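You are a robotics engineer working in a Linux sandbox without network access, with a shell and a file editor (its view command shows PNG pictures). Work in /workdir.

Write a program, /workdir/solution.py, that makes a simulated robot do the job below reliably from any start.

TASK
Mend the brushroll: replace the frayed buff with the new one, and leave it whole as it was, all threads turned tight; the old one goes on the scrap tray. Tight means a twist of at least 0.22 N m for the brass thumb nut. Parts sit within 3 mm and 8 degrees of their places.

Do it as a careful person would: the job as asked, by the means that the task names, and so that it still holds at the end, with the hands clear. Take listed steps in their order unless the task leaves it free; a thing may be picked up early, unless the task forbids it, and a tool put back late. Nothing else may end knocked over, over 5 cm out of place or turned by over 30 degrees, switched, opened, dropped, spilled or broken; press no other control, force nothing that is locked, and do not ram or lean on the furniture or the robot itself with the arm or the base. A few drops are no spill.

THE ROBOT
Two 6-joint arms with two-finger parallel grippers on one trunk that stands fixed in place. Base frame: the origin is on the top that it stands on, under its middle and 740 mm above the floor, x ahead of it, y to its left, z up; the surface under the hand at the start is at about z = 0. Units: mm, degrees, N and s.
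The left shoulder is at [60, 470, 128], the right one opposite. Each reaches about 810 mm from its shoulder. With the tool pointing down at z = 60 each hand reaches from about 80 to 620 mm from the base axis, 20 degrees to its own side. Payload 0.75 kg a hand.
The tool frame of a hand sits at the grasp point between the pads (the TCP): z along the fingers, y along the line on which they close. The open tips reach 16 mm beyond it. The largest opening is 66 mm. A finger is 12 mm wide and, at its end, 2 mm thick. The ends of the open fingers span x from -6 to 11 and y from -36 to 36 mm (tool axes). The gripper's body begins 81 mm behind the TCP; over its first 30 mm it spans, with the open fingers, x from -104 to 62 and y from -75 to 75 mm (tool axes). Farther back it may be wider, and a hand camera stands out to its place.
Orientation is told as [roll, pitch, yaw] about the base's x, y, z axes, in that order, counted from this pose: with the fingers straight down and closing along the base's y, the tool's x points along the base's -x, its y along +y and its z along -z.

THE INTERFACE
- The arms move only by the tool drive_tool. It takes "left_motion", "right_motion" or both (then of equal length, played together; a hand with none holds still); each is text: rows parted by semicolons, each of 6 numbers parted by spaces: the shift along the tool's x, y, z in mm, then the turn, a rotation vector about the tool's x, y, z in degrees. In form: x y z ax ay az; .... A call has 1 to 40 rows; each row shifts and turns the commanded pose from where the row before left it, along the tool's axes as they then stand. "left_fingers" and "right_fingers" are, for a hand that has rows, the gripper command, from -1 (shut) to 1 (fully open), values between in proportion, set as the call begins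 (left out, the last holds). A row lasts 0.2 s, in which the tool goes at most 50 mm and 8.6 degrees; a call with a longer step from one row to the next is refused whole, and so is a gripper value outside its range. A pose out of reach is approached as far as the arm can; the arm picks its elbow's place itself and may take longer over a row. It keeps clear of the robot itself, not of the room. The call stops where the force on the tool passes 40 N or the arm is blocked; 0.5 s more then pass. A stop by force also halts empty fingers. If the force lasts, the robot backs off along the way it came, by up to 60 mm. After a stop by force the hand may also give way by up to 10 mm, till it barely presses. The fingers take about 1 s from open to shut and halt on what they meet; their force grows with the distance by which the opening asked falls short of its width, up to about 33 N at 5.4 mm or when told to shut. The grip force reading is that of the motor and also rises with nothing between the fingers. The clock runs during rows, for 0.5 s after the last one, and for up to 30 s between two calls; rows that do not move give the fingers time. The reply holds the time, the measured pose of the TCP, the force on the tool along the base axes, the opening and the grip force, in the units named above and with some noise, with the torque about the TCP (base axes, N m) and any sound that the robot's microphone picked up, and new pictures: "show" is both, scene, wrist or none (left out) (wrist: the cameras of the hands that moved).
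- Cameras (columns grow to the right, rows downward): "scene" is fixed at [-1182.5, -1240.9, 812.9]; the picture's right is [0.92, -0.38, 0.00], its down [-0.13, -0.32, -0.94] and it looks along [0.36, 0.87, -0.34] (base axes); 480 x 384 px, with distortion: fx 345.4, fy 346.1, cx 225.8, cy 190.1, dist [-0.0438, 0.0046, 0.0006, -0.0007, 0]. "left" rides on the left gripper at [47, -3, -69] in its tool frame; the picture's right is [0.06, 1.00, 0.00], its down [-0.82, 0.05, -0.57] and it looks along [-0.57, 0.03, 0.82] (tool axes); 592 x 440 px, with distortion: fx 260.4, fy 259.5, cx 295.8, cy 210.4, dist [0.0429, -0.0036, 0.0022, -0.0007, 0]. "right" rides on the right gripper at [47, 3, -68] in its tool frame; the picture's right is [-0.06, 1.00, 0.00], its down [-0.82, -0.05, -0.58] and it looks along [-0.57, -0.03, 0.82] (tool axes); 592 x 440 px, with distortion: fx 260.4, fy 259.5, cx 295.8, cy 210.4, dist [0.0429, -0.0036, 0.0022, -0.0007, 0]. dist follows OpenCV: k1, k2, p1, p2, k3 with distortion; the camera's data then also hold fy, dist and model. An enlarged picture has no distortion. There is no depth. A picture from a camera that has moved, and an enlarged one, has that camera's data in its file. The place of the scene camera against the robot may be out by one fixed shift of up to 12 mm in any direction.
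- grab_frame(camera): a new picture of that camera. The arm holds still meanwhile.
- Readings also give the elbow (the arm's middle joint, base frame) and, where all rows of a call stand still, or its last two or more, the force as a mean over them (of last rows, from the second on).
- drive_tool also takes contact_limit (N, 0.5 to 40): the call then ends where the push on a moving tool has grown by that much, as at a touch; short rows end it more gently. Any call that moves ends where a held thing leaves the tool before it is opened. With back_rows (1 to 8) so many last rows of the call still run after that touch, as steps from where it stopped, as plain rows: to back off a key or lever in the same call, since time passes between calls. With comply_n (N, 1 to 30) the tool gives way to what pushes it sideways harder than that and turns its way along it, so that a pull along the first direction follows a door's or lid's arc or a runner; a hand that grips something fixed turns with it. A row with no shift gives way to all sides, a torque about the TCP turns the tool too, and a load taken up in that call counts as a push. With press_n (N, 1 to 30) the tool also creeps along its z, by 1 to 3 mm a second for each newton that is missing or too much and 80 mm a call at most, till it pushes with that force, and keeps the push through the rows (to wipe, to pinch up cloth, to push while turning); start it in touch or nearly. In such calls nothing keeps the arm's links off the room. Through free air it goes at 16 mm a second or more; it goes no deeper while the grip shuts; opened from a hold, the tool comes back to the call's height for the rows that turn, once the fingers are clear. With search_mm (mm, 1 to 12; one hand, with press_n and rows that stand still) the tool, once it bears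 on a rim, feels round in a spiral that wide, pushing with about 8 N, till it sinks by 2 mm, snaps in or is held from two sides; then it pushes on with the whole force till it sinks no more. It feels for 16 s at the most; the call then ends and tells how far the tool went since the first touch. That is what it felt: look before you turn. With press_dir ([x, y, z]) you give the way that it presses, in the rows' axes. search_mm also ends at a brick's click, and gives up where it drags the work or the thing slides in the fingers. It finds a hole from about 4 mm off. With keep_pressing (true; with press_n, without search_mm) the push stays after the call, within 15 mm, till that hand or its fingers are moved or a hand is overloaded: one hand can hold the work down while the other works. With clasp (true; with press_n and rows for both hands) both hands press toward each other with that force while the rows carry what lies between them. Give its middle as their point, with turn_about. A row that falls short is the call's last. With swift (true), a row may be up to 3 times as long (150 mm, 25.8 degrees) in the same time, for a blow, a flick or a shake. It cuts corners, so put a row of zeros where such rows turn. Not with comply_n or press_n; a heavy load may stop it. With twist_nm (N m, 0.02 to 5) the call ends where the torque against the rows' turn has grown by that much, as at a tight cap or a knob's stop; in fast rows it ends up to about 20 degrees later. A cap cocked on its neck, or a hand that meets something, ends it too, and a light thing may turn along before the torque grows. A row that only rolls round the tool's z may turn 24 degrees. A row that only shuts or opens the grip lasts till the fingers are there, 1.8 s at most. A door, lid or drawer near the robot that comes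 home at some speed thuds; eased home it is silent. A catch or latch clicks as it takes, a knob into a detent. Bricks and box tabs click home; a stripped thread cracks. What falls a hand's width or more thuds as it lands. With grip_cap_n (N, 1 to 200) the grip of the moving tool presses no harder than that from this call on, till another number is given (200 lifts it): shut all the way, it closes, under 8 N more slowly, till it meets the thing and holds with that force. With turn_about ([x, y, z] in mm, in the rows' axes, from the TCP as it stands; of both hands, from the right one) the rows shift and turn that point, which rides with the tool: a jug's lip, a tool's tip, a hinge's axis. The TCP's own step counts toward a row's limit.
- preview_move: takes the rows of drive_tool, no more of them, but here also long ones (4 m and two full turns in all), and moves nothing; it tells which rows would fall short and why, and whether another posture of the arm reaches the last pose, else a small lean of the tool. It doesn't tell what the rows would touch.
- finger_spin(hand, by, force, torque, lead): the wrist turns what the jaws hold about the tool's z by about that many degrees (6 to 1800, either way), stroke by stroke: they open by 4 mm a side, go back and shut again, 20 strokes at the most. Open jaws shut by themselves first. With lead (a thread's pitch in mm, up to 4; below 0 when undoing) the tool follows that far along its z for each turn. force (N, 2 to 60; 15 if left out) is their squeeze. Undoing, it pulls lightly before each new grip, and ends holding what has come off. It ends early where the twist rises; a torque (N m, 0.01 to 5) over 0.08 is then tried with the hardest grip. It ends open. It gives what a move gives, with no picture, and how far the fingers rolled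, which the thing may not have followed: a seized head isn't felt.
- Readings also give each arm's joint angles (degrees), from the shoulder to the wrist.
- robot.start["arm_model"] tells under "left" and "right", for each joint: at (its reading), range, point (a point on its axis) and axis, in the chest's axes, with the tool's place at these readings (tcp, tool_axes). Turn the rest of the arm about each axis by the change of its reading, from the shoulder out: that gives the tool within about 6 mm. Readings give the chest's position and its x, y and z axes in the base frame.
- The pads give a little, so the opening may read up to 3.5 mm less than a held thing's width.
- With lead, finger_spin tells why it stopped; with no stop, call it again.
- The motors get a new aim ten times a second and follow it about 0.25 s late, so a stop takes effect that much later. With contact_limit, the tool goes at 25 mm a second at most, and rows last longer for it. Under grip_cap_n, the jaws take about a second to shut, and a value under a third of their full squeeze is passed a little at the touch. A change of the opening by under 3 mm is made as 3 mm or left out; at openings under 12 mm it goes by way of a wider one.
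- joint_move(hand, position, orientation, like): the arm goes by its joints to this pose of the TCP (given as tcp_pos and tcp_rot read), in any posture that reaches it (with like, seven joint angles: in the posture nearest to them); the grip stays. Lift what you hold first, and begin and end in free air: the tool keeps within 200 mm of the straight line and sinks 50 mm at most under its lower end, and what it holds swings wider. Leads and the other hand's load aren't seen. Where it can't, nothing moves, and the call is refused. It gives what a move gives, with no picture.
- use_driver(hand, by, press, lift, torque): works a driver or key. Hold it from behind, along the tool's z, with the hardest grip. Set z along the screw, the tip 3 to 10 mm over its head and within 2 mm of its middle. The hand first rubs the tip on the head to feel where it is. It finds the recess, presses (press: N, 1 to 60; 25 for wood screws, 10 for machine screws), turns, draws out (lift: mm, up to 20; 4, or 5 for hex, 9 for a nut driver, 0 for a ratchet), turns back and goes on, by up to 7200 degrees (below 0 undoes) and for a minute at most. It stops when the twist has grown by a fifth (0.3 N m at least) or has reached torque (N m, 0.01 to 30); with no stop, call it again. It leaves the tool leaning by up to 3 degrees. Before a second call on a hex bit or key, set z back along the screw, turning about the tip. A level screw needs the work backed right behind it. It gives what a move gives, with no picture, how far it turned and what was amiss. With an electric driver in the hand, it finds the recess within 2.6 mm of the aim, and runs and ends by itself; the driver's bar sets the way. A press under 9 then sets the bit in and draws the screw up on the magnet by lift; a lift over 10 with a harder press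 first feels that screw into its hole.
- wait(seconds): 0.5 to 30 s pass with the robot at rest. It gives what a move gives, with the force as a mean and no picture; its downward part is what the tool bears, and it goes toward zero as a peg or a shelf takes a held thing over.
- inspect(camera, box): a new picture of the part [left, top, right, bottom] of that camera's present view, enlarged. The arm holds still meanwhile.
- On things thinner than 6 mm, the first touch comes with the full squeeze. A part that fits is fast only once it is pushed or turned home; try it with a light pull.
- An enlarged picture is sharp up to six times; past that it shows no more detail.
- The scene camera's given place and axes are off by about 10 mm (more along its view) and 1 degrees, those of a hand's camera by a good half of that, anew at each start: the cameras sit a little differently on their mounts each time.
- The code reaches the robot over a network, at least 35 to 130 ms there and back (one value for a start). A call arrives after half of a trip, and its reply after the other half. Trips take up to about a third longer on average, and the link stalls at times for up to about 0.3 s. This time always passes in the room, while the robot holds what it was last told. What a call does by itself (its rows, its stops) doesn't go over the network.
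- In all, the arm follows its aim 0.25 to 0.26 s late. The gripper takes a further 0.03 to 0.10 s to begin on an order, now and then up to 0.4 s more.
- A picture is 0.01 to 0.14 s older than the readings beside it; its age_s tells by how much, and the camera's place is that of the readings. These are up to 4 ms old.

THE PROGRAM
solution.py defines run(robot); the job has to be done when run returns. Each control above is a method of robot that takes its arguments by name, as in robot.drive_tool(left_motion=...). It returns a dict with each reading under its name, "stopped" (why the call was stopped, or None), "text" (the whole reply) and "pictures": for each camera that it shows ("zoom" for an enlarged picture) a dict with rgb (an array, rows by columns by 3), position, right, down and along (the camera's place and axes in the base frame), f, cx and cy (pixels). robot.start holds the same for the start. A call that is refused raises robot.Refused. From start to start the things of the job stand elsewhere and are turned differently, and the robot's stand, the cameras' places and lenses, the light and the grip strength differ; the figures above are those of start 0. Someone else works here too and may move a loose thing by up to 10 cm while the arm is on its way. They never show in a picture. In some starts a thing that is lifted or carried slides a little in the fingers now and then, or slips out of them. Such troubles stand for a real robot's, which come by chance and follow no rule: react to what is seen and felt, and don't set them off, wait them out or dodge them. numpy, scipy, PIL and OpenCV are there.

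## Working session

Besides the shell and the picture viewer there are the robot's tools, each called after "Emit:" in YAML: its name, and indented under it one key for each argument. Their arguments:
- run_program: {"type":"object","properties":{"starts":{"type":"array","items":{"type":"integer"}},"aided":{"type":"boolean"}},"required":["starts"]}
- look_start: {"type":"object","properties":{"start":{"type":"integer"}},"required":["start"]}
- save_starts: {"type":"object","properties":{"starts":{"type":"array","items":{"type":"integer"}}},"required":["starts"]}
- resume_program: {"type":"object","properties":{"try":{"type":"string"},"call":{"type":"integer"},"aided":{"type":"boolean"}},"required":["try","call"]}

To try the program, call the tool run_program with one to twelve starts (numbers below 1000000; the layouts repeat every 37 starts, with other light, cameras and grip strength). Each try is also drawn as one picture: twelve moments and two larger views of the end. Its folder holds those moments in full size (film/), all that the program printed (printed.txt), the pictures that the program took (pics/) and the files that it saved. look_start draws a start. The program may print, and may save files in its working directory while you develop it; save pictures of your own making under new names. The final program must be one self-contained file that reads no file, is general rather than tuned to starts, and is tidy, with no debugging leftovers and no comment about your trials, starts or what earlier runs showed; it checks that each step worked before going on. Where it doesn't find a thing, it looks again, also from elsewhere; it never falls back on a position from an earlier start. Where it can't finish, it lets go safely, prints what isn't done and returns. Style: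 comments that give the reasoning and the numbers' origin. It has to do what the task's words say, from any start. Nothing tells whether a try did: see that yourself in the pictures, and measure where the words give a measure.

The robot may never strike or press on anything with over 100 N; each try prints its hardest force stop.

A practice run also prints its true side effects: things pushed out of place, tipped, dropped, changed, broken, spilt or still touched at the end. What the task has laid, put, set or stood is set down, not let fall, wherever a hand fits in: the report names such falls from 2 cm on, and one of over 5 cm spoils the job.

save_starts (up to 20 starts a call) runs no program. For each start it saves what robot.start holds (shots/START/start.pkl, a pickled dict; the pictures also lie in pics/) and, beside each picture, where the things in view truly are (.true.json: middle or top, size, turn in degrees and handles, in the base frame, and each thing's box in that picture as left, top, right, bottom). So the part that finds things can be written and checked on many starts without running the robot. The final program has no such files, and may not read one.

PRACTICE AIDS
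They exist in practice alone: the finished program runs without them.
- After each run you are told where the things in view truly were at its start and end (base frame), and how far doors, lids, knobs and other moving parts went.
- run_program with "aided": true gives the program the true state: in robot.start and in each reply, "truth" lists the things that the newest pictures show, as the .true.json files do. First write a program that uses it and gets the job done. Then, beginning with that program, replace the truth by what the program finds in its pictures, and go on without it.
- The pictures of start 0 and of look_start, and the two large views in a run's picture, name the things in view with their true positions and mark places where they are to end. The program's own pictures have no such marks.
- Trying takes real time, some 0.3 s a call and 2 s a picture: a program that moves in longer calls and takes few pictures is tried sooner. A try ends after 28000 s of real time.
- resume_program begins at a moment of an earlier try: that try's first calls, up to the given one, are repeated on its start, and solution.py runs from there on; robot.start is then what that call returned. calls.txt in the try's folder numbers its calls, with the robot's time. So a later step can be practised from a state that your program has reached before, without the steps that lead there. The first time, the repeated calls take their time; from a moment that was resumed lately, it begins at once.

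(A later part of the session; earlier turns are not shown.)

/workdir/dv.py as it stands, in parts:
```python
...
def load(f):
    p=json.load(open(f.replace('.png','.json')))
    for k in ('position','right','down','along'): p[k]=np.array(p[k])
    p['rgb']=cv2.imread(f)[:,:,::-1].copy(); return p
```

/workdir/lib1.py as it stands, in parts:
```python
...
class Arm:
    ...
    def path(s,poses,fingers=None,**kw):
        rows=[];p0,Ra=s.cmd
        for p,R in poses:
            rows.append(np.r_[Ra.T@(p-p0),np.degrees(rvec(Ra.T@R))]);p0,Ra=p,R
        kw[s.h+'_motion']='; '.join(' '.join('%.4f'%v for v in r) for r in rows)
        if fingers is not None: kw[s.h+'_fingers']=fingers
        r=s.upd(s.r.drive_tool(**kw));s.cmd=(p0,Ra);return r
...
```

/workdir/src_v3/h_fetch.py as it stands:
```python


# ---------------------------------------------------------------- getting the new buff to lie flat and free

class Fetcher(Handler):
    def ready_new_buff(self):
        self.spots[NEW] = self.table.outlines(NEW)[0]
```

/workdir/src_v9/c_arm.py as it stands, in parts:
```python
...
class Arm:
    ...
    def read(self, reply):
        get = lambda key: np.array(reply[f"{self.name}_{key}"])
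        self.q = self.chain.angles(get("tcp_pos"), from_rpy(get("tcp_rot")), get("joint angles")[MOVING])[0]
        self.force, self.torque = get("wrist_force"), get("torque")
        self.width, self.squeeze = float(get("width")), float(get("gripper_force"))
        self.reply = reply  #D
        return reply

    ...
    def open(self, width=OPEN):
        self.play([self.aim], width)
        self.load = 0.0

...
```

```bash
cd /workdir && cat src/h_fetch.py src/j_job.py
```

```text
# ---------------------------------------------------------------- getting a part to lie flat and free

LEANS = (-40, -20, 0, 20, 40)        # leaning farther, the gripper's body would touch the table
CLEAR_OF_FOOT = 96.0                 # distance from the spindle at which a buff lies beside the foot, less the map's error
RIDING = 5.0                         # the stand leans by 8 degrees or more on top of a buff, by 2 with one wedged in


class Fetcher(Handler):
    """Rights parts that have tumbled, and frees a buff that is caught under the stand."""

    snags = ()                           # grips that were blocked: the way up the fingers, and the way from what blocked them

    def lay_flat(self, part, then=None):
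        """Like locate, but a part that is askew or on the stand's foot is first laid flat on the table."""
        for _ in range(5):
            arm, face = self.locate(part, then)
            if self.on_spindle(face.centre) or (tilt_of(face.normal) < 12 and flat(face.centre - self.axis) > CLEAR_OF_FOOT - 4):
                return arm, face
            self.turn_up(arm, part, face)
        raise Mishap(f"the {part.name} will not lie flat")

    def righting_grips(self, arm, part, face):
        """Ways to take a tilted part across its level diameter: cost, pose, lean at the release, and the tilt left then."""
        tilt, middle = tilt_of(face.normal), face.centre - face.normal * part.height / 2
        for yaw in bearing(face.normal) + np.arange(0, 360, 180 if 12 < tilt < 168 else 15):
            slant = np.degrees(np.arctan2(-face.normal @ heading(yaw), face.normal[2]))      # in the sense of the hand's lean
            for lean in LEANS:
                R = down(yaw, lean)
                p = middle - 10 * R[:, 2]                     # the tips go 6 mm past its middle, but stay off the table
                p[2] = max(p[2], middle[2] - part.rise(tilt) + 20)
                cost = self.awkwardness(arm, p, R) + abs(lean) * (2 if middle[1] < ORNAMENTS else 10)
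                cost += 1000 * sum((-R[:, 2] - back) @ away < 0.15 for back, away in self.snags)
                for release in range(LEANS[0], LEANS[-1] + 1, 5):
                    left = wrap(slant + release - lean)
                    yield cost + 4 * abs(left) + 30 * max(abs(left) - 55, 0), p, R, release, left

    def turn_up(self, arm, part, face):
        """Carry a part to a free place and turn it toward upright by leaning the hand; from upside down that takes two goes."""
        _, p, R, release, left = min(self.righting_grips(arm, part, face), key=lambda grip: grip[0])
        log('turn up', _, p, to_rpy(R), release, left)  #D
        arm.travel(p - 50 * R[:, 2], R)
        arm.open(min(part.width + 14, OPEN))                  # it may have rolled up against something
        arm.settle(p - 30 * R[:, 2], R, 1.5)
        if arm.glide(p, R, 6) > 5:
            self.snags += ((-R[:, 2], unit(np.cross(arm.torque, UP) + 1e-6)),)
            self.let_go(arm)
            raise Mishap(f"the hand met something beside the {part.name}")
        self.take_hold(arm, part, face)
        self.snags = ()
        arm.glide(p + 40 * UP, R, 10, 12)
        del self.spots[part]
        spot = self.free_spot([arm], 85)
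        self.spots[part] = at(spot, part.height)
        yaw = self.best_yaw(arm, at(spot, 25), lean=release)
        R, middle = down(yaw, release), self.held.centre - self.held.normal * part.height / 2

        def tcp(tilt):
            """Where the TCP is when the part, at this tilt, rests with its edge on the spot."""
            inward = np.sign(left) * heading(tilt) @ [part.width / 2, -part.height / 2, 0]
            p = at(spot, part.rise(tilt)) + inward * heading(yaw) - R @ middle
            return at(p, max(p[2], 20))

        arm.travel(tcp(abs(left)) + 30 * UP, R)
        arm.glide(tcp(abs(left)), R, 6, 5)
        if abs(left) < 70:               # it pivots between the pads, down on its face
            arm.glide(tcp(0), R, 4, 6)
        st(arm, 'turned')  #D
        p, R = arm.pose()
        self.spots[part] = at(p + R @ middle, part.height)
        self.let_go(arm)

    def caught_buff(self):
        """Find the stand afresh. Returns the middle of a buff that shows at its foot, or None."""
        table = Table(self.look_round(self.engage(self.arm_for(self.axis)), self.axis))
        if table.stand() is None:
            table = Table(self.get_bearings())
        self.axis = table.stand()
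        middle = table.buff_at_foot(self.axis)
        log('at foot', self.axis, middle, middle is not None and flat(middle - self.axis), time.strftime('%T'))  #D
        return middle

    def is_loose(self, middle):
        """Whether a buff at the foot lies clear of it, or has sprung out and stands on its edge."""
        distance = flat(middle - self.axis)
        if FOOT_RADIUS < distance < CLEAR_OF_FOOT:
            face = self.sight_aslant(self.working, NEW, middle)
            return face is not None and tilt_of(face.normal) > 40
        return distance >= CLEAR_OF_FOOT

    def find_top(self):
        """The nut's face on a stand that may lean, and the direction of its spindle."""
        arm, guess = self.engage(self.arm_for(self.axis)), at(self.axis, NUT.top + 10)
        self.hover(arm, guess + 25 * UP, -10)
        view = arm.zoom(guess, 70)
        # Riding on the buff, the stand leans by up to 20 degrees, which puts the nut 45 mm off its place.
        nut = max((find_face(view, NUT, guess + 130 * at(normal, 0), normal, 20, 12, 6)
                   for normal in [UP] + [rot(14 * heading(turn)) @ UP for turn in range(0, 360, 45)]), key=lambda face: face.share)
        lf('stand', view, NUT, nut)  #D
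        if nut.share < 0.55:
            raise Mishap("the top of the stand is not seen")
        return nut, unit(nut.centre - at(self.axis, nut.centre[2] - NUT.top + FOOT_HEIGHT))

    def bear_down(self, nut, axis, seconds, way):
        """Hold the stand by its nut and press on it, which slowly squeezes out a buff from under its foot."""
        p = nut.centre - 7 * axis + 11 * UP
        arm = self.engage(max(self.arms, key=lambda arm: arm.ceiling(p + 15 * heading(way))))
        R = down(self.best_yaw(arm, p, [way, way + 180]))     # the jaws close across the way that the stand is to go
        arm.travel(arm.in_reach(p + 28 * UP), R)
        arm.glide(p, R, 7)
        self.shut_on(arm, NUT, NUT.grip)
        with suppress(Mishap):
            if (nut.centre - NUT.top * axis)[2] - FOOT_RADIUS * flat(axis) > 9:
                # It balances on the buff; only with its rim on the table does the foot act as a wedge.
                p = arm.in_reach(p + 40 * heading(way) - 4 * UP)
                arm.go(p, R, 2)
            arm.glide(p - 25 * UP, R, 5, 10)
            st(arm, 'pressing')  #D
            level = arm.pose()[0][2]
            for _ in range(int(np.ceil(seconds / 10))):
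                arm.read(arm.robot.wait(seconds=10))
                st(arm, 'waited')  #D
                if abs(arm.pose()[0][2] - level) > 5:         # the foot has ridden up on the buff, or come off it
                    break
        arm.relax()
        self.let_go(arm)

    def draw_out(self, middle):
        """Pinch the part of a buff that sticks out, leaning away from the brushroll, and pull it from under the foot."""
        out = unit(middle - self.axis)
        arm = self.engage(self.arm_for(middle + 100 * out))
        tips = at(self.axis + max(flat(middle - self.axis), FOOT_RADIUS + 4) * out, 7)
        R = min(down(bearing(-out), 30), down(bearing(out), -30), key=lambda R: self.awkwardness(arm, tips - 16 * R[:, 2], R))
        p = tips - R @ [2.5, 0, 16]
        arm.travel(p + 15 * out + 40 * UP, R)
        arm.settle(p + 8 * out + 20 * UP, R, 1.5)
        if arm.glide(p, R, 6) < 5:
            arm.shut(20)
            st(arm, 'pinched')  #D
            with suppress(Mishap):       # raised at its outer end, the buff lets the foot slide off it
                arm.go(p + 16 * UP + 45 * out, R, 0.7)
                arm.read(arm.robot.wait(seconds=8))
            st(arm, 'pulled')  #D
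            arm.relax()
            arm.glide(at(arm.pose()[0], p[2]), R, 4, 5)
            self.spots[NEW] = at(middle + arm.pose()[0] - p, NEW.height)
        arm.open()
        arm.go(arm.pose()[0] + 10 * out + 40 * UP, R, 10)

    def free_new_buff(self):
        """Find the new buff. If it shows under the stand, which is too heavy to lift, or shows nowhere, work it out from there."""
        last, lean = np.inf, 180.0
        for round_ in range(30):
            middle = self.caught_buff()
            distance = 0 if middle is None else flat(middle - self.axis)
            loose = middle is not None and self.is_loose(middle)
            if loose:
                self.spots[NEW] = at(middle, NEW.height)
            if (loose or (middle is None and last > 60)) and self.search(NEW):
                return self.get_bearings()
            last = distance
            with suppress(Mishap):
                nut, axis = self.find_top()
                if tilt_of(axis) < RIDING and nut.centre[2] > NUT.top + NEW.height / 2:       # balanced on top of it
                    self.bear_down(nut, axis, 100, lean)
                elif tilt_of(axis) < RIDING:                  # a pinch would make the wedged buff throw the stand off
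                    lean = bearing(nut.normal)
                    self.bear_down(nut, axis, 100, 135 * round_ if middle is None else bearing(self.axis - middle))
                elif distance < FOOT_RADIUS:                  # it creeps out by about a millimetre in 8 s
                    self.bear_down(nut, axis, min(8 * (FOOT_RADIUS + 4 - distance), 150), bearing(axis))
                else:
                    self.draw_out(middle)
        raise Trouble("the new buff is neither on the table nor to be got from under the stand")

    def ready_new_buff(self):
        """Before anything is taken apart, make sure that the new buff can be had."""
        for place in self.table.outlines(NEW)[:2]:
            with suppress(Mishap):
                if flat(place - self.axis) > CLEAR_OF_FOOT and self.sight(self.engage(self.arm_for(place)), NEW, place):
                    self.spots[NEW] = place
                    return
        self.spots[NEW] = at(self.tray, NEW.height)
        self.free_new_buff()


# ---------------------------------------------------------------- the job

READY, ASIDE, TRAY, SPINDLE = "ready", "aside", "on the scrap tray", "on the spindle"
STEPS = [(NEW, READY), (NUT, ASIDE), (FLANGE, ASIDE), (RING, ASIDE), (OLD, TRAY),
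         (NEW, SPINDLE), (RING, SPINDLE), (FLANGE, SPINDLE), (NUT, SPINDLE)]


class Job(Fetcher):
    """Moves part after part, and starts a move over from what it sees whenever something goes amiss."""

    def target(self, goal):
        return self.tray if goal == TRAY else self.axis

    def holder(self, part):
        """The arm that still has a good hold of the part, if any."""
        for arm in self.arms:
            if arm.load:
                try:
                    self.in_hand(arm, part)
                    return arm
                except Mishap:
                    self.unload(arm, part)
        return None

    def pick_up(self, part, goal):
        arm, face = self.lay_flat(part, self.target(goal))
        if self.on_spindle(face.centre):
            self.levels.setdefault(part.seat, face.centre[2])
            if part is NUT:
                self.unscrew(arm, face)
                arm, face = self.locate(part)
        self.grip(arm, part, face)
        return arm

    def seated(self, part, face):
        """Whether a part is level and within 3 mm of its place; the height seen at first cancels the camera's error."""
        level = np.clip(self.levels.get(part.seat, 0), part.top, part.top + 4)
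        return self.on_spindle(face.centre) and face.centre[2] < level + 3 and tilt_of(face.normal) < 6

    def deliver(self, arm, part, goal):
        """Take the held part to its goal, or toward it. Returns whether it is seen to be there."""
        if goal == SPINDLE and part is not NUT and self.seated(part, self.held.moved(*arm.pose())):
            self.spots.pop(part, None)   # it has gone home after all
            self.let_go(arm)
            return self.seated(part, self.locate(part)[1])
        self.lift(arm, part)
        if goal == ASIDE or self.headroom(arm, self.target(goal)) < 0:
            self.set_down(arm, part, self.free_spot([arm] if goal == ASIDE else self.arms))
            return goal == ASIDE
        if goal == TRAY:
            self.set_down(arm, part, at(self.tray, TRAY_FLOOR))
            face = self.locate(part)[1]
            tray = Table(self.look_round(self.engage(arm), self.tray)).tray()
            log('tray now', tray)  #D
            if tray is None or flat(face.centre - tray) > TRAY_SIZE / 2 - 20:
                raise Astray(f"the {part.name} has missed the tray")
            return True
        if part is NUT:
            self.screw_on(arm)
        else:
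            self.put_on(arm, part)
        return self.seated(part, self.locate(part)[1])

    def move(self, part, goal):
        astray = False
        for _ in range(20):
            try:
                if astray or goal == READY:
                    self.empty_hands(part)
                if astray:
                    self.get_bearings()
                    astray = False
                if goal == READY:
                    self.lay_flat(part)
                    return
                arm = self.holder(part) or self.pick_up(part, goal)
                if self.deliver(arm, part, goal):
                    return
            except Mishap as mishap:
                log('MISHAP', mishap)  #D
                print(f"Looking again: {mishap}.")
                astray = astray or isinstance(mishap, Astray)
        raise Trouble(f"the {part.name} could not be put {goal}")

    def empty_hands(self, part):
        for arm in self.arms:
            if arm.load:
                self.unload(arm, part)

    def withdraw(self, part):
        """Leave nothing in the fingers and the hands clear, as far as that still can be done."""
        with suppress(Trouble):
            self.empty_hands(part)
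        for arm in self.arms:
            with suppress(Trouble):
                arm.open()
                self.park(arm)

    def work(self):
        steps = list(STEPS)
        try:
            self.get_bearings()
            self.ready_new_buff()
            while steps:
                self.move(*steps[0])
                steps.pop(0)
                if len(steps) == 4 and EXTRA: self.survey(SURVEY)  #D
        except Trouble as trouble:
            log('TROUBLE', trouble)  #D
            print(f"Stopped: {trouble}. Not done: " + ", ".join(f"{part.name} {goal}" for part, goal in steps) + ".")
        else:
            log('DONE')  #D
            print("The brushroll has its new buff, the nut is tight, and the frayed buff is on the scrap tray.")
        self.withdraw(steps[0][0] if steps else None)


def run(robot):
    robot = Spy(robot)  #D
    Job(robot).work()
```

```bash
cd /workdir && for d in runs/054_* runs/055_*; do s=${d##*start}; printf "%s layout %2d same=%s calls=%s pics=%s slips=%s retries=%s | %s\n" $s $((s%37)) $(cmp -s $d/solution.py solution.py && echo y || echo n) "$(tail -1 $d/calls.txt | awk '{print $1"/"$2"s"}')" $(ls $d/pics | grep -c png) $(grep -c "load go" $d/printed.txt) $(grep -c "Looking again" $d/printed.txt) "$(grep -o 'tightened to.*' $d/printed.txt | tail -1)"; done; echo; cat runs/055_start322/printed.txt; echo; cat runs/055_start323/printed.txt; nproc
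```

```text
300 layout  4 same=y calls=479/760.8s pics=58 slips=2 retries=2 | tightened to 0.45 N m.
301 layout  5 same=y calls=473/752.4s pics=69 slips=0 retries=1 | tightened to 0.55 N m.
302 layout  6 same=y calls=495/744.6s pics=57 slips=0 retries=0 | tightened to 0.38 N m.
303 layout  7 same=y calls=500/758.7s pics=57 slips=0 retries=0 | tightened to 0.43 N m.
304 layout  8 same=y calls=482/743.5s pics=57 slips=0 retries=0 | tightened to 0.51 N m.
305 layout  9 same=y calls=600/1047.0s pics=95 slips=0 retries=0 | tightened to 0.52 N m.
306 layout 10 same=y calls=493/758.9s pics=60 slips=2 retries=2 | tightened to 0.38 N m.
307 layout 11 same=y calls=1038/2434.7s pics=262 slips=1 retries=1 | tightened to 0.55 N m.
308 layout 12 same=y calls=822/1511.1s pics=196 slips=4 retries=4 | tightened to 0.51 N m.
309 layout 13 same=y calls=473/747.1s pics=55 slips=0 retries=1 | tightened to 0.43 N m.
310 layout 14 same=y calls=813/1465.6s pics=196 slips=1 retries=1 | tightened to 0.49 N m.
311 layout 15 same=y calls=553/860.4s pics=84 slips=1 retries=3 | tightened to 0.54 N m.
312 layout 16 same=y calls=460/729.0s pics=54 slips=0 retries=0 | tightened to 0.51 N m.
313 layout 17 same=y calls=468/750.8s pics=56 slips=1 retries=1 | tightened to 0.48 N m.
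314 layout 18 same=y calls=486/782.1s pics=58 slips=1 retries=2 | tightened to 0.39 N m.
315 layout 19 same=y calls=501/758.3s pics=60 slips=1 retries=1 | tightened to 0.50 N m.
316 layout 20 same=y calls=612/1239.6s pics=99 slips=0 retries=0 | tightened to 0.48 N m.
317 layout 21 same=y calls=471/688.9s pics=57 slips=1 retries=1 | tightened to 0.44 N m.
318 layout 22 same=y calls=1230/3109.3s pics=288 slips=2 retries=3 | tightened to 0.46 N m.
319 layout 23 same=y calls=627/1230.3s pics=98 slips=0 retries=0 | tightened to 0.50 N m.
320 layout 24 same=y calls=603/1160.0s pics=98 slips=0 retries=0 | tightened to 0.47 N m.
321 layout 25 same=y calls=456/713.0s pics=54 slips=0 retries=0 | tightened to 0.51 N m.
322 layout 26 same=y calls=1150/2905.3s pics=273 slips=1 retries=3 | tightened to 0.45 N m.
323 layout 27 same=y calls=801/1769.7s pics=159 slips=0 retries=2 | tightened to 0.49 N m.

Looking again: the hand felt its load go.
Looking again: the frayed buff has been moved.
Looking again: the thumb nut does not go on the stud.
The thumb nut was tightened to 0.45 N m.
The brushroll has its new buff, the nut is tight, and the frayed buff is on the scrap tray.

Looking again: the frayed buff has been moved.
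Looking again: the new buff does not go down the spindle.
The thumb nut was tightened to 0.49 N m.
The brushroll has its new buff, the nut is tight, and the frayed buff is on the scrap tray.
2
```

```bash
cd /workdir && ls shots/0 shots/0/pics; python - <<'E'
import json,glob
f=sorted(glob.glob('shots/0/**/*scene*.true.json',recursive=True))
print(open(f[0]).read()[:2500])
E
```

```text
shots/0:
pics
start.pkl

shots/0/pics:
000_left.json
000_left.png
000_left.true.json
000_right.json
000_right.png
000_right.true.json
000_scene.json
000_scene.png
000_scene.true.json
{"time_s": 0.0, "things": [{"name": "brushroll stand", "centre": [241.0, 79.0, 65.0], "size": [144.0, 144.0, 130.0], "yaw": -69.0, "tilt": 0, "foot_top_z": [0.0, 130.0], "box": [355, 207, 382, 219]}, {"name": "black bristle ring", "centre": [241.0, 79.0, 40.0], "size": [53.0, 53.0, 18.0], "yaw": -69.0, "tilt": 0, "foot_top_z": [31.0, 49.0], "box": [365, 206, 375, 211]}, {"name": "black bristle ring", "centre": [241.0, 79.0, 58.0], "size": [53.0, 53.0, 18.0], "yaw": -69.0, "tilt": 0, "foot_top_z": [49.0, 67.0], "box": [365, 203, 375, 209]}, {"name": "buff", "centre": [254.0, 142.0, 11.0], "size": [53.0, 53.0, 18.0], "yaw": -38.0, "tilt": 1, "foot_top_z": [1.0, 20.0]}, {"name": "tan bristle ring", "centre": [241.0, 79.0, 94.0], "size": [53.0, 53.0, 18.0], "yaw": -69.0, "tilt": 0, "foot_top_z": [85.0, 103.0], "box": [365, 196, 376, 202]}, {"name": "clamping flange", "centre": [241.0, 79.0, 109.0], "size": [41.0, 41.0, 12.0], "yaw": -69.0, "tilt": 0, "foot_top_z": [103.0, 115.0], "box": [367, 195, 375, 199]}, {"name": "brass thumb nut", "centre": [241.0, 79.0, 124.0], "size": [34.0, 34.0, 19.0], "yaw": -69.0, "tilt": 0, "foot_top_z": [115.0, 134.0], "box": [368, 191, 375, 196]}, {"name": "frayed buff", "centre":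 [241.0, 79.0, 76.0], "size": [53.0, 53.0, 18.0], "yaw": -69.0, "tilt": 0, "foot_top_z": [67.0, 85.0], "box": [365, 201, 376, 205]}, {"name": "scrap tray", "centre": [300.0, -162.0, 12.0], "size": [100.0, 100.0, 24.0], "yaw": -137.0, "tilt": 0, "foot_top_z": [0.0, 24.0], "box": [401, 222, 423, 236]}, {"name": "forest cut-out", "centre": [382.0, 408.0, 58.0], "size": [108.0, 6.0, 104.0], "yaw": -93.0, "tilt": 0, "foot_top_z": [6.0, 110.0], "box": [345, 175, 355, 192]}, {"name": "brushroll leaflet", "centre": [511.0, 105.0, 133.0], "size": [420.0, 193.0, 265.0], "yaw": -97.0, "tilt": 0, "foot_top_z": [0.0, 265.0], "box": [364, 154, 431, 223]}, {"name": "fir cut-out", "centre": [299.0, 442.0, 59.0], "size": [50.0, 6.0, 106.0], "yaw": -93.0, "tilt": 0, "foot_top_z": [6.0, 112.0], "box": [333, 176, 338, 190]}, {"name": "moose cut-out", "centre": [211.0, 394.0, 41.0], "size": [59.0, 6.0, 69.0], "yaw": -93.0, "tilt": 0, "foot_top_z": [6.0, 75.0], "box": [326, 186, 333, 195]}, {"name": "flameless candle", "centre": [406.0, 577.0, 23.0], "size": [38.0, 38.0, 46.0], "yaw": -93.0, "tilt": 0, "foot_top_z": [0.0, 46.0]}, {"name": "gift box leaflet", "centre": [513.0, -345.0, 133.0], "size": [420.0, 193.0, 265.0], "yaw": 87.0, "tilt": 0, "foot_top_z": [0.0, 265.0], "
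```

View /workdir/runs/055_start318/film.png

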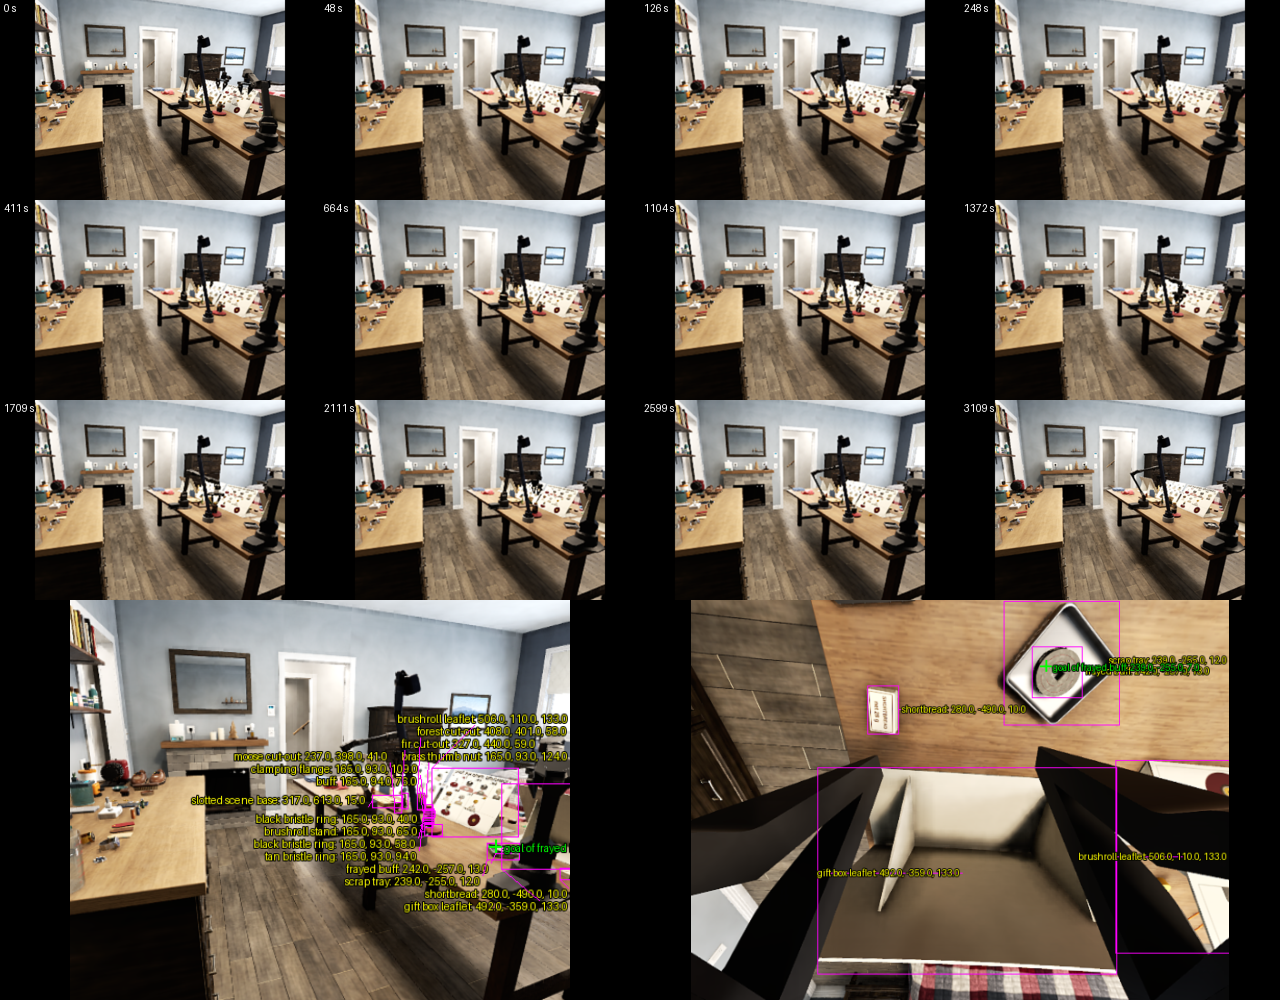

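```bash
cd /workdir && python - <<'E'
import json,glob,numpy as np
for s in range(37):
    T={}
    for f in glob.glob(f'shots/{s}/pics/*.true.json'):
        for t in json.load(open(f))['things']: T[t['name']]=t
    st,b=T.get('brushroll stand'),T.get('buff')
    d=None if not(st and b) else round(float(np.hypot(*(np.array(st['centre'])-b['centre'])[:2])))
    print(s,'stand',st and st['centre'],'tilt',st and st['tilt'],'buff',b and b['centre'],b and b['tilt'],'dist',d)
E
ls runs | awk -F'start' '{print $2%37, $0}' | sort -n | awk '$1>=28||$1<=3{a[$1]=a[$1]" "$2} END{for(k in a) print k":"a[k]}' | sort -n
```

```text
0 stand [241.0, 79.0, 65.0] tilt 0 buff [254.0, 142.0, 11.0] 1 dist 64
1 stand [234.0, -7.0, 65.0] tilt 0 buff [295.0, 172.0, 9.0] 0 dist 189
2 stand [341.0, 73.0, 66.0] tilt 1 buff [285.0, 77.0, 11.0] 6 dist 56
3 stand [171.0, -43.0, 65.0] tilt 0 buff [218.0, 105.0, 9.0] 0 dist 155
4 stand [193.0, -90.0, 65.0] tilt 0 buff [159.0, 35.0, 9.0] 0 dist 130
5 stand [155.0, 127.0, 65.0] tilt 0 buff [248.0, 161.0, 9.0] 0 dist 99
6 stand [296.0, 63.0, 65.0] tilt 0 buff [382.0, 188.0, 9.0] 0 dist 152
7 stand [298.0, -69.0, 65.0] tilt 0 buff [360.0, 33.0, 9.0] 0 dist 119
8 stand [261.0, 62.0, 65.0] tilt 0 buff [170.0, 107.0, 9.0] 0 dist 102
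9 stand [215.0, 5.0, 66.0] tilt 1 buff [221.0, 84.0, 11.0] 5 dist 79
10 stand [213.0, 170.0, 65.0] tilt 0 buff [350.0, 143.0, 9.0] 0 dist 140
11 stand [249.0, 141.0, 66.0] tilt 1 buff None None dist None
12 stand [220.0, 49.0, 65.0] tilt 0 buff [152.0, 276.0, 27.0] 90 dist 237
13 stand [184.0, -38.0, 65.0] tilt 0 buff [192.0, 118.0, 9.0] 0 dist 156
14 stand [199.0, -19.0, 65.0] tilt 0 buff [330.0, 357.0, 43.0] 88 dist 398
15 stand [266.0, 76.0, 65.0] tilt 0 buff [282.0, 196.0, 9.0] 0 dist 121
16 stand [210.0, -32.0, 65.0] tilt 0 buff [221.0, 132.0, 9.0] 0 dist 164
17 stand [165.0, -13.0, 65.0] tilt 0 buff [254.0, 62.0, 9.0] 0 dist 116
18 stand [312.0, -8.0, 65.0] tilt 0 buff [232.0, 113.0, 9.0] 0 dist 145
19 stand [246.0, 60.0, 65.0] tilt 0 buff [341.0, 218.0, 9.0] 0 dist 184
20 stand [194.0, -34.0, 65.0] tilt 0 buff [202.0, 27.0, 10.0] 1 dist 62
21 stand [285.0, -109.0, 65.0] tilt 0 buff [311.0, 24.0, 9.0] 0 dist 136
22 stand [251.0, 100.0, 67.0] tilt 2 buff None None dist None
23 stand [244.0, 73.0, 67.0] tilt 1 buff [238.0, 149.0, 11.0] 5 dist 76
24 stand [268.0, 149.0, 65.0] tilt 0 buff [267.0, 219.0, 11.0] 3 dist 70
25 stand [188.0, -37.0, 65.0] tilt 0 buff [226.0, 80.0, 9.0] 0 dist 123
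26 stand [321.0, 9.0, 66.0] tilt 1 buff None None dist None
27 stand [316.0, 57.0, 65.0] tilt 0 buff [357.0, 116.0, 11.0] 1 dist 72
28 stand [236.0, -24.0, 65.0] tilt 0 buff [194.0, 81.0, 9.0] 0 dist 113
29 stand [270.0, -20.0, 65.0] tilt 0 buff [343.0, 752.0, 27.0] 90 dist 775
30 stand [226.0, 92.0, 67.0] tilt 2 buff [236.0, 54.0, 12.0] 7 dist 39
31 stand [209.0, 78.0, 66.0] tilt 1 buff None None dist None
32 stand [186.0, 164.0, 67.0] tilt 2 buff None None dist None
33 stand [257.0, -94.0, 65.0] tilt 0 buff [183.0, 65.0, 9.0] 0 dist 175
34 stand [247.0, -23.0, 65.0] tilt 0 buff [253.0, 97.0, 9.0] 0 dist 120
35 stand [188.0, -56.0, 74.0] tilt 8 buff [228.0, 22.0, 10.0] 3 dist 88
36 stand [231.0, -37.0, 65.0] tilt 0 buff [385.0, 73.0, 9.0] 0 dist 189
0: 012_start0 025_start0 026_start0 032_start0 038_start0 040_start0
1: 004_start1 005_start1 005_start38 007_start1 008_start1 009_start1 010_start1 024_start1 033_start1 039_start75 047_start1 052_start1
2: 007_start2 023_start2 025_start2 031_start2 031_start39 032_start2 038_start2 040_start2 041_start2
3: 006_start3 024_start3 033_start3 039_start77 047_start3 052_start3 053_start3
28: 050_start250
29: 011_start29 013_start66 036_start29 037_start29 038_start29 039_start29 040_start29 051_start288
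30: 011_start30 012_start30 013_start67 026_start30 027_start30 030_start30 042_start104 042_start30 047_start67 051_start289
31: 011_start31 031_start31 031_start68 042_start31 051_start290
32: 011_start32 029_start32 031_start32 031_start69 042_start106 042_start32 047_start143 047_start32 047_start69
35: 011_start35 013_start72 032_start35 038_start35 040_start35 051_start294
```

```bash
cd /workdir && for d in runs/051_start28[89] runs/051_start29[04] runs/047_start{67,143,32,69} runs/042_start{104,30} runs/040_start{0,2,29,35} runs/055_start31[68] runs/055_start323; do python - $d <<'E'
import sys,glob,os
d=sys.argv[1]
ts=[os.path.getmtime(f) for f in glob.glob(d+'/pics/*')+glob.glob(d+'/*.txt')]
last=open(d+'/calls.txt').read().strip().split('\n')[-1]
p=open(d+'/printed.txt').read()
print(d, 'real min',round((max(ts)-min(ts))/60), '|',last,'|', 'done' if 'has its new buff' in p else [l for l in p.split('\n') if 'Stopped' in l][:1])
E
done; df -h /workdir | tail -1
```

```text
runs/042_start104 real min 29984413 | 1193 2970.5 s drive_tool | done
runs/042_start30 real min 29984427 | 1129 2795.8 s drive_tool | done
runs/040_start0 real min 29984118 | 571 1023.4 s drive_tool | done
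runs/040_start2 real min 29984256 | 1216 3706.0 s drive_tool | done
runs/040_start29 real min 29984125 | 843 1601.6 s drive_tool | done
runs/040_start35 real min 29984116 | 523 907.8 s drive_tool | done
runs/055_start316 real min 29985309 | 612 1239.6 s drive_tool | done
runs/055_start318 real min 29985427 | 1230 3109.3 s drive_tool | done
runs/055_start323 real min 29985331 | 801 1769.7 s drive_tool | done
/dev/vda        252G  8.6G   73G  11% /Traceback (most recent call last):
  File "<stdin>", line 4, in <module>
FileNotFoundError: [Errno 2] No such file or directory: 'runs/051_start288/calls.txt'
Traceback (most recent call last):
  File "<stdin>", line 4, in <module>
FileNotFoundError: [Errno 2] No such file or directory: 'runs/051_start289/calls.txt'
Traceback (most recent call last):
  File "<stdin>", line 4, in <module>
FileNotFoundError: [Errno 2] No such file or directory: 'runs/051_start290/calls.txt'
Traceback (most recent call last):
  File "<stdin>", line 4, in <module>
FileNotFoundError: [Errno 2] No such file or directory: 'runs/051_start294/calls.txt'
Traceback (most recent call last):
  File "<stdin>", line 4, in <module>
FileNotFoundError: [Errno 2] No such file or directory: 'runs/047_start67/calls.txt'
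Traceback (most recent call last):
  File "<stdin>", line 4, in <module>
FileNotFoundError: [Errno 2] No such file or directory: 'runs/047_start143/calls.txt'
Traceback (most recent call last):
  File "<stdin>", line 4, in <module>
FileNotFoundError: [Errno 2] No such file or directory: 'runs/047_start32/calls.txt'
Traceback (most recent call last):
  File "<stdin>", line 4, in <module>
FileNotFoundError: [Errno 2] No such file or directory: 'runs/047_start69/calls.txt'
```

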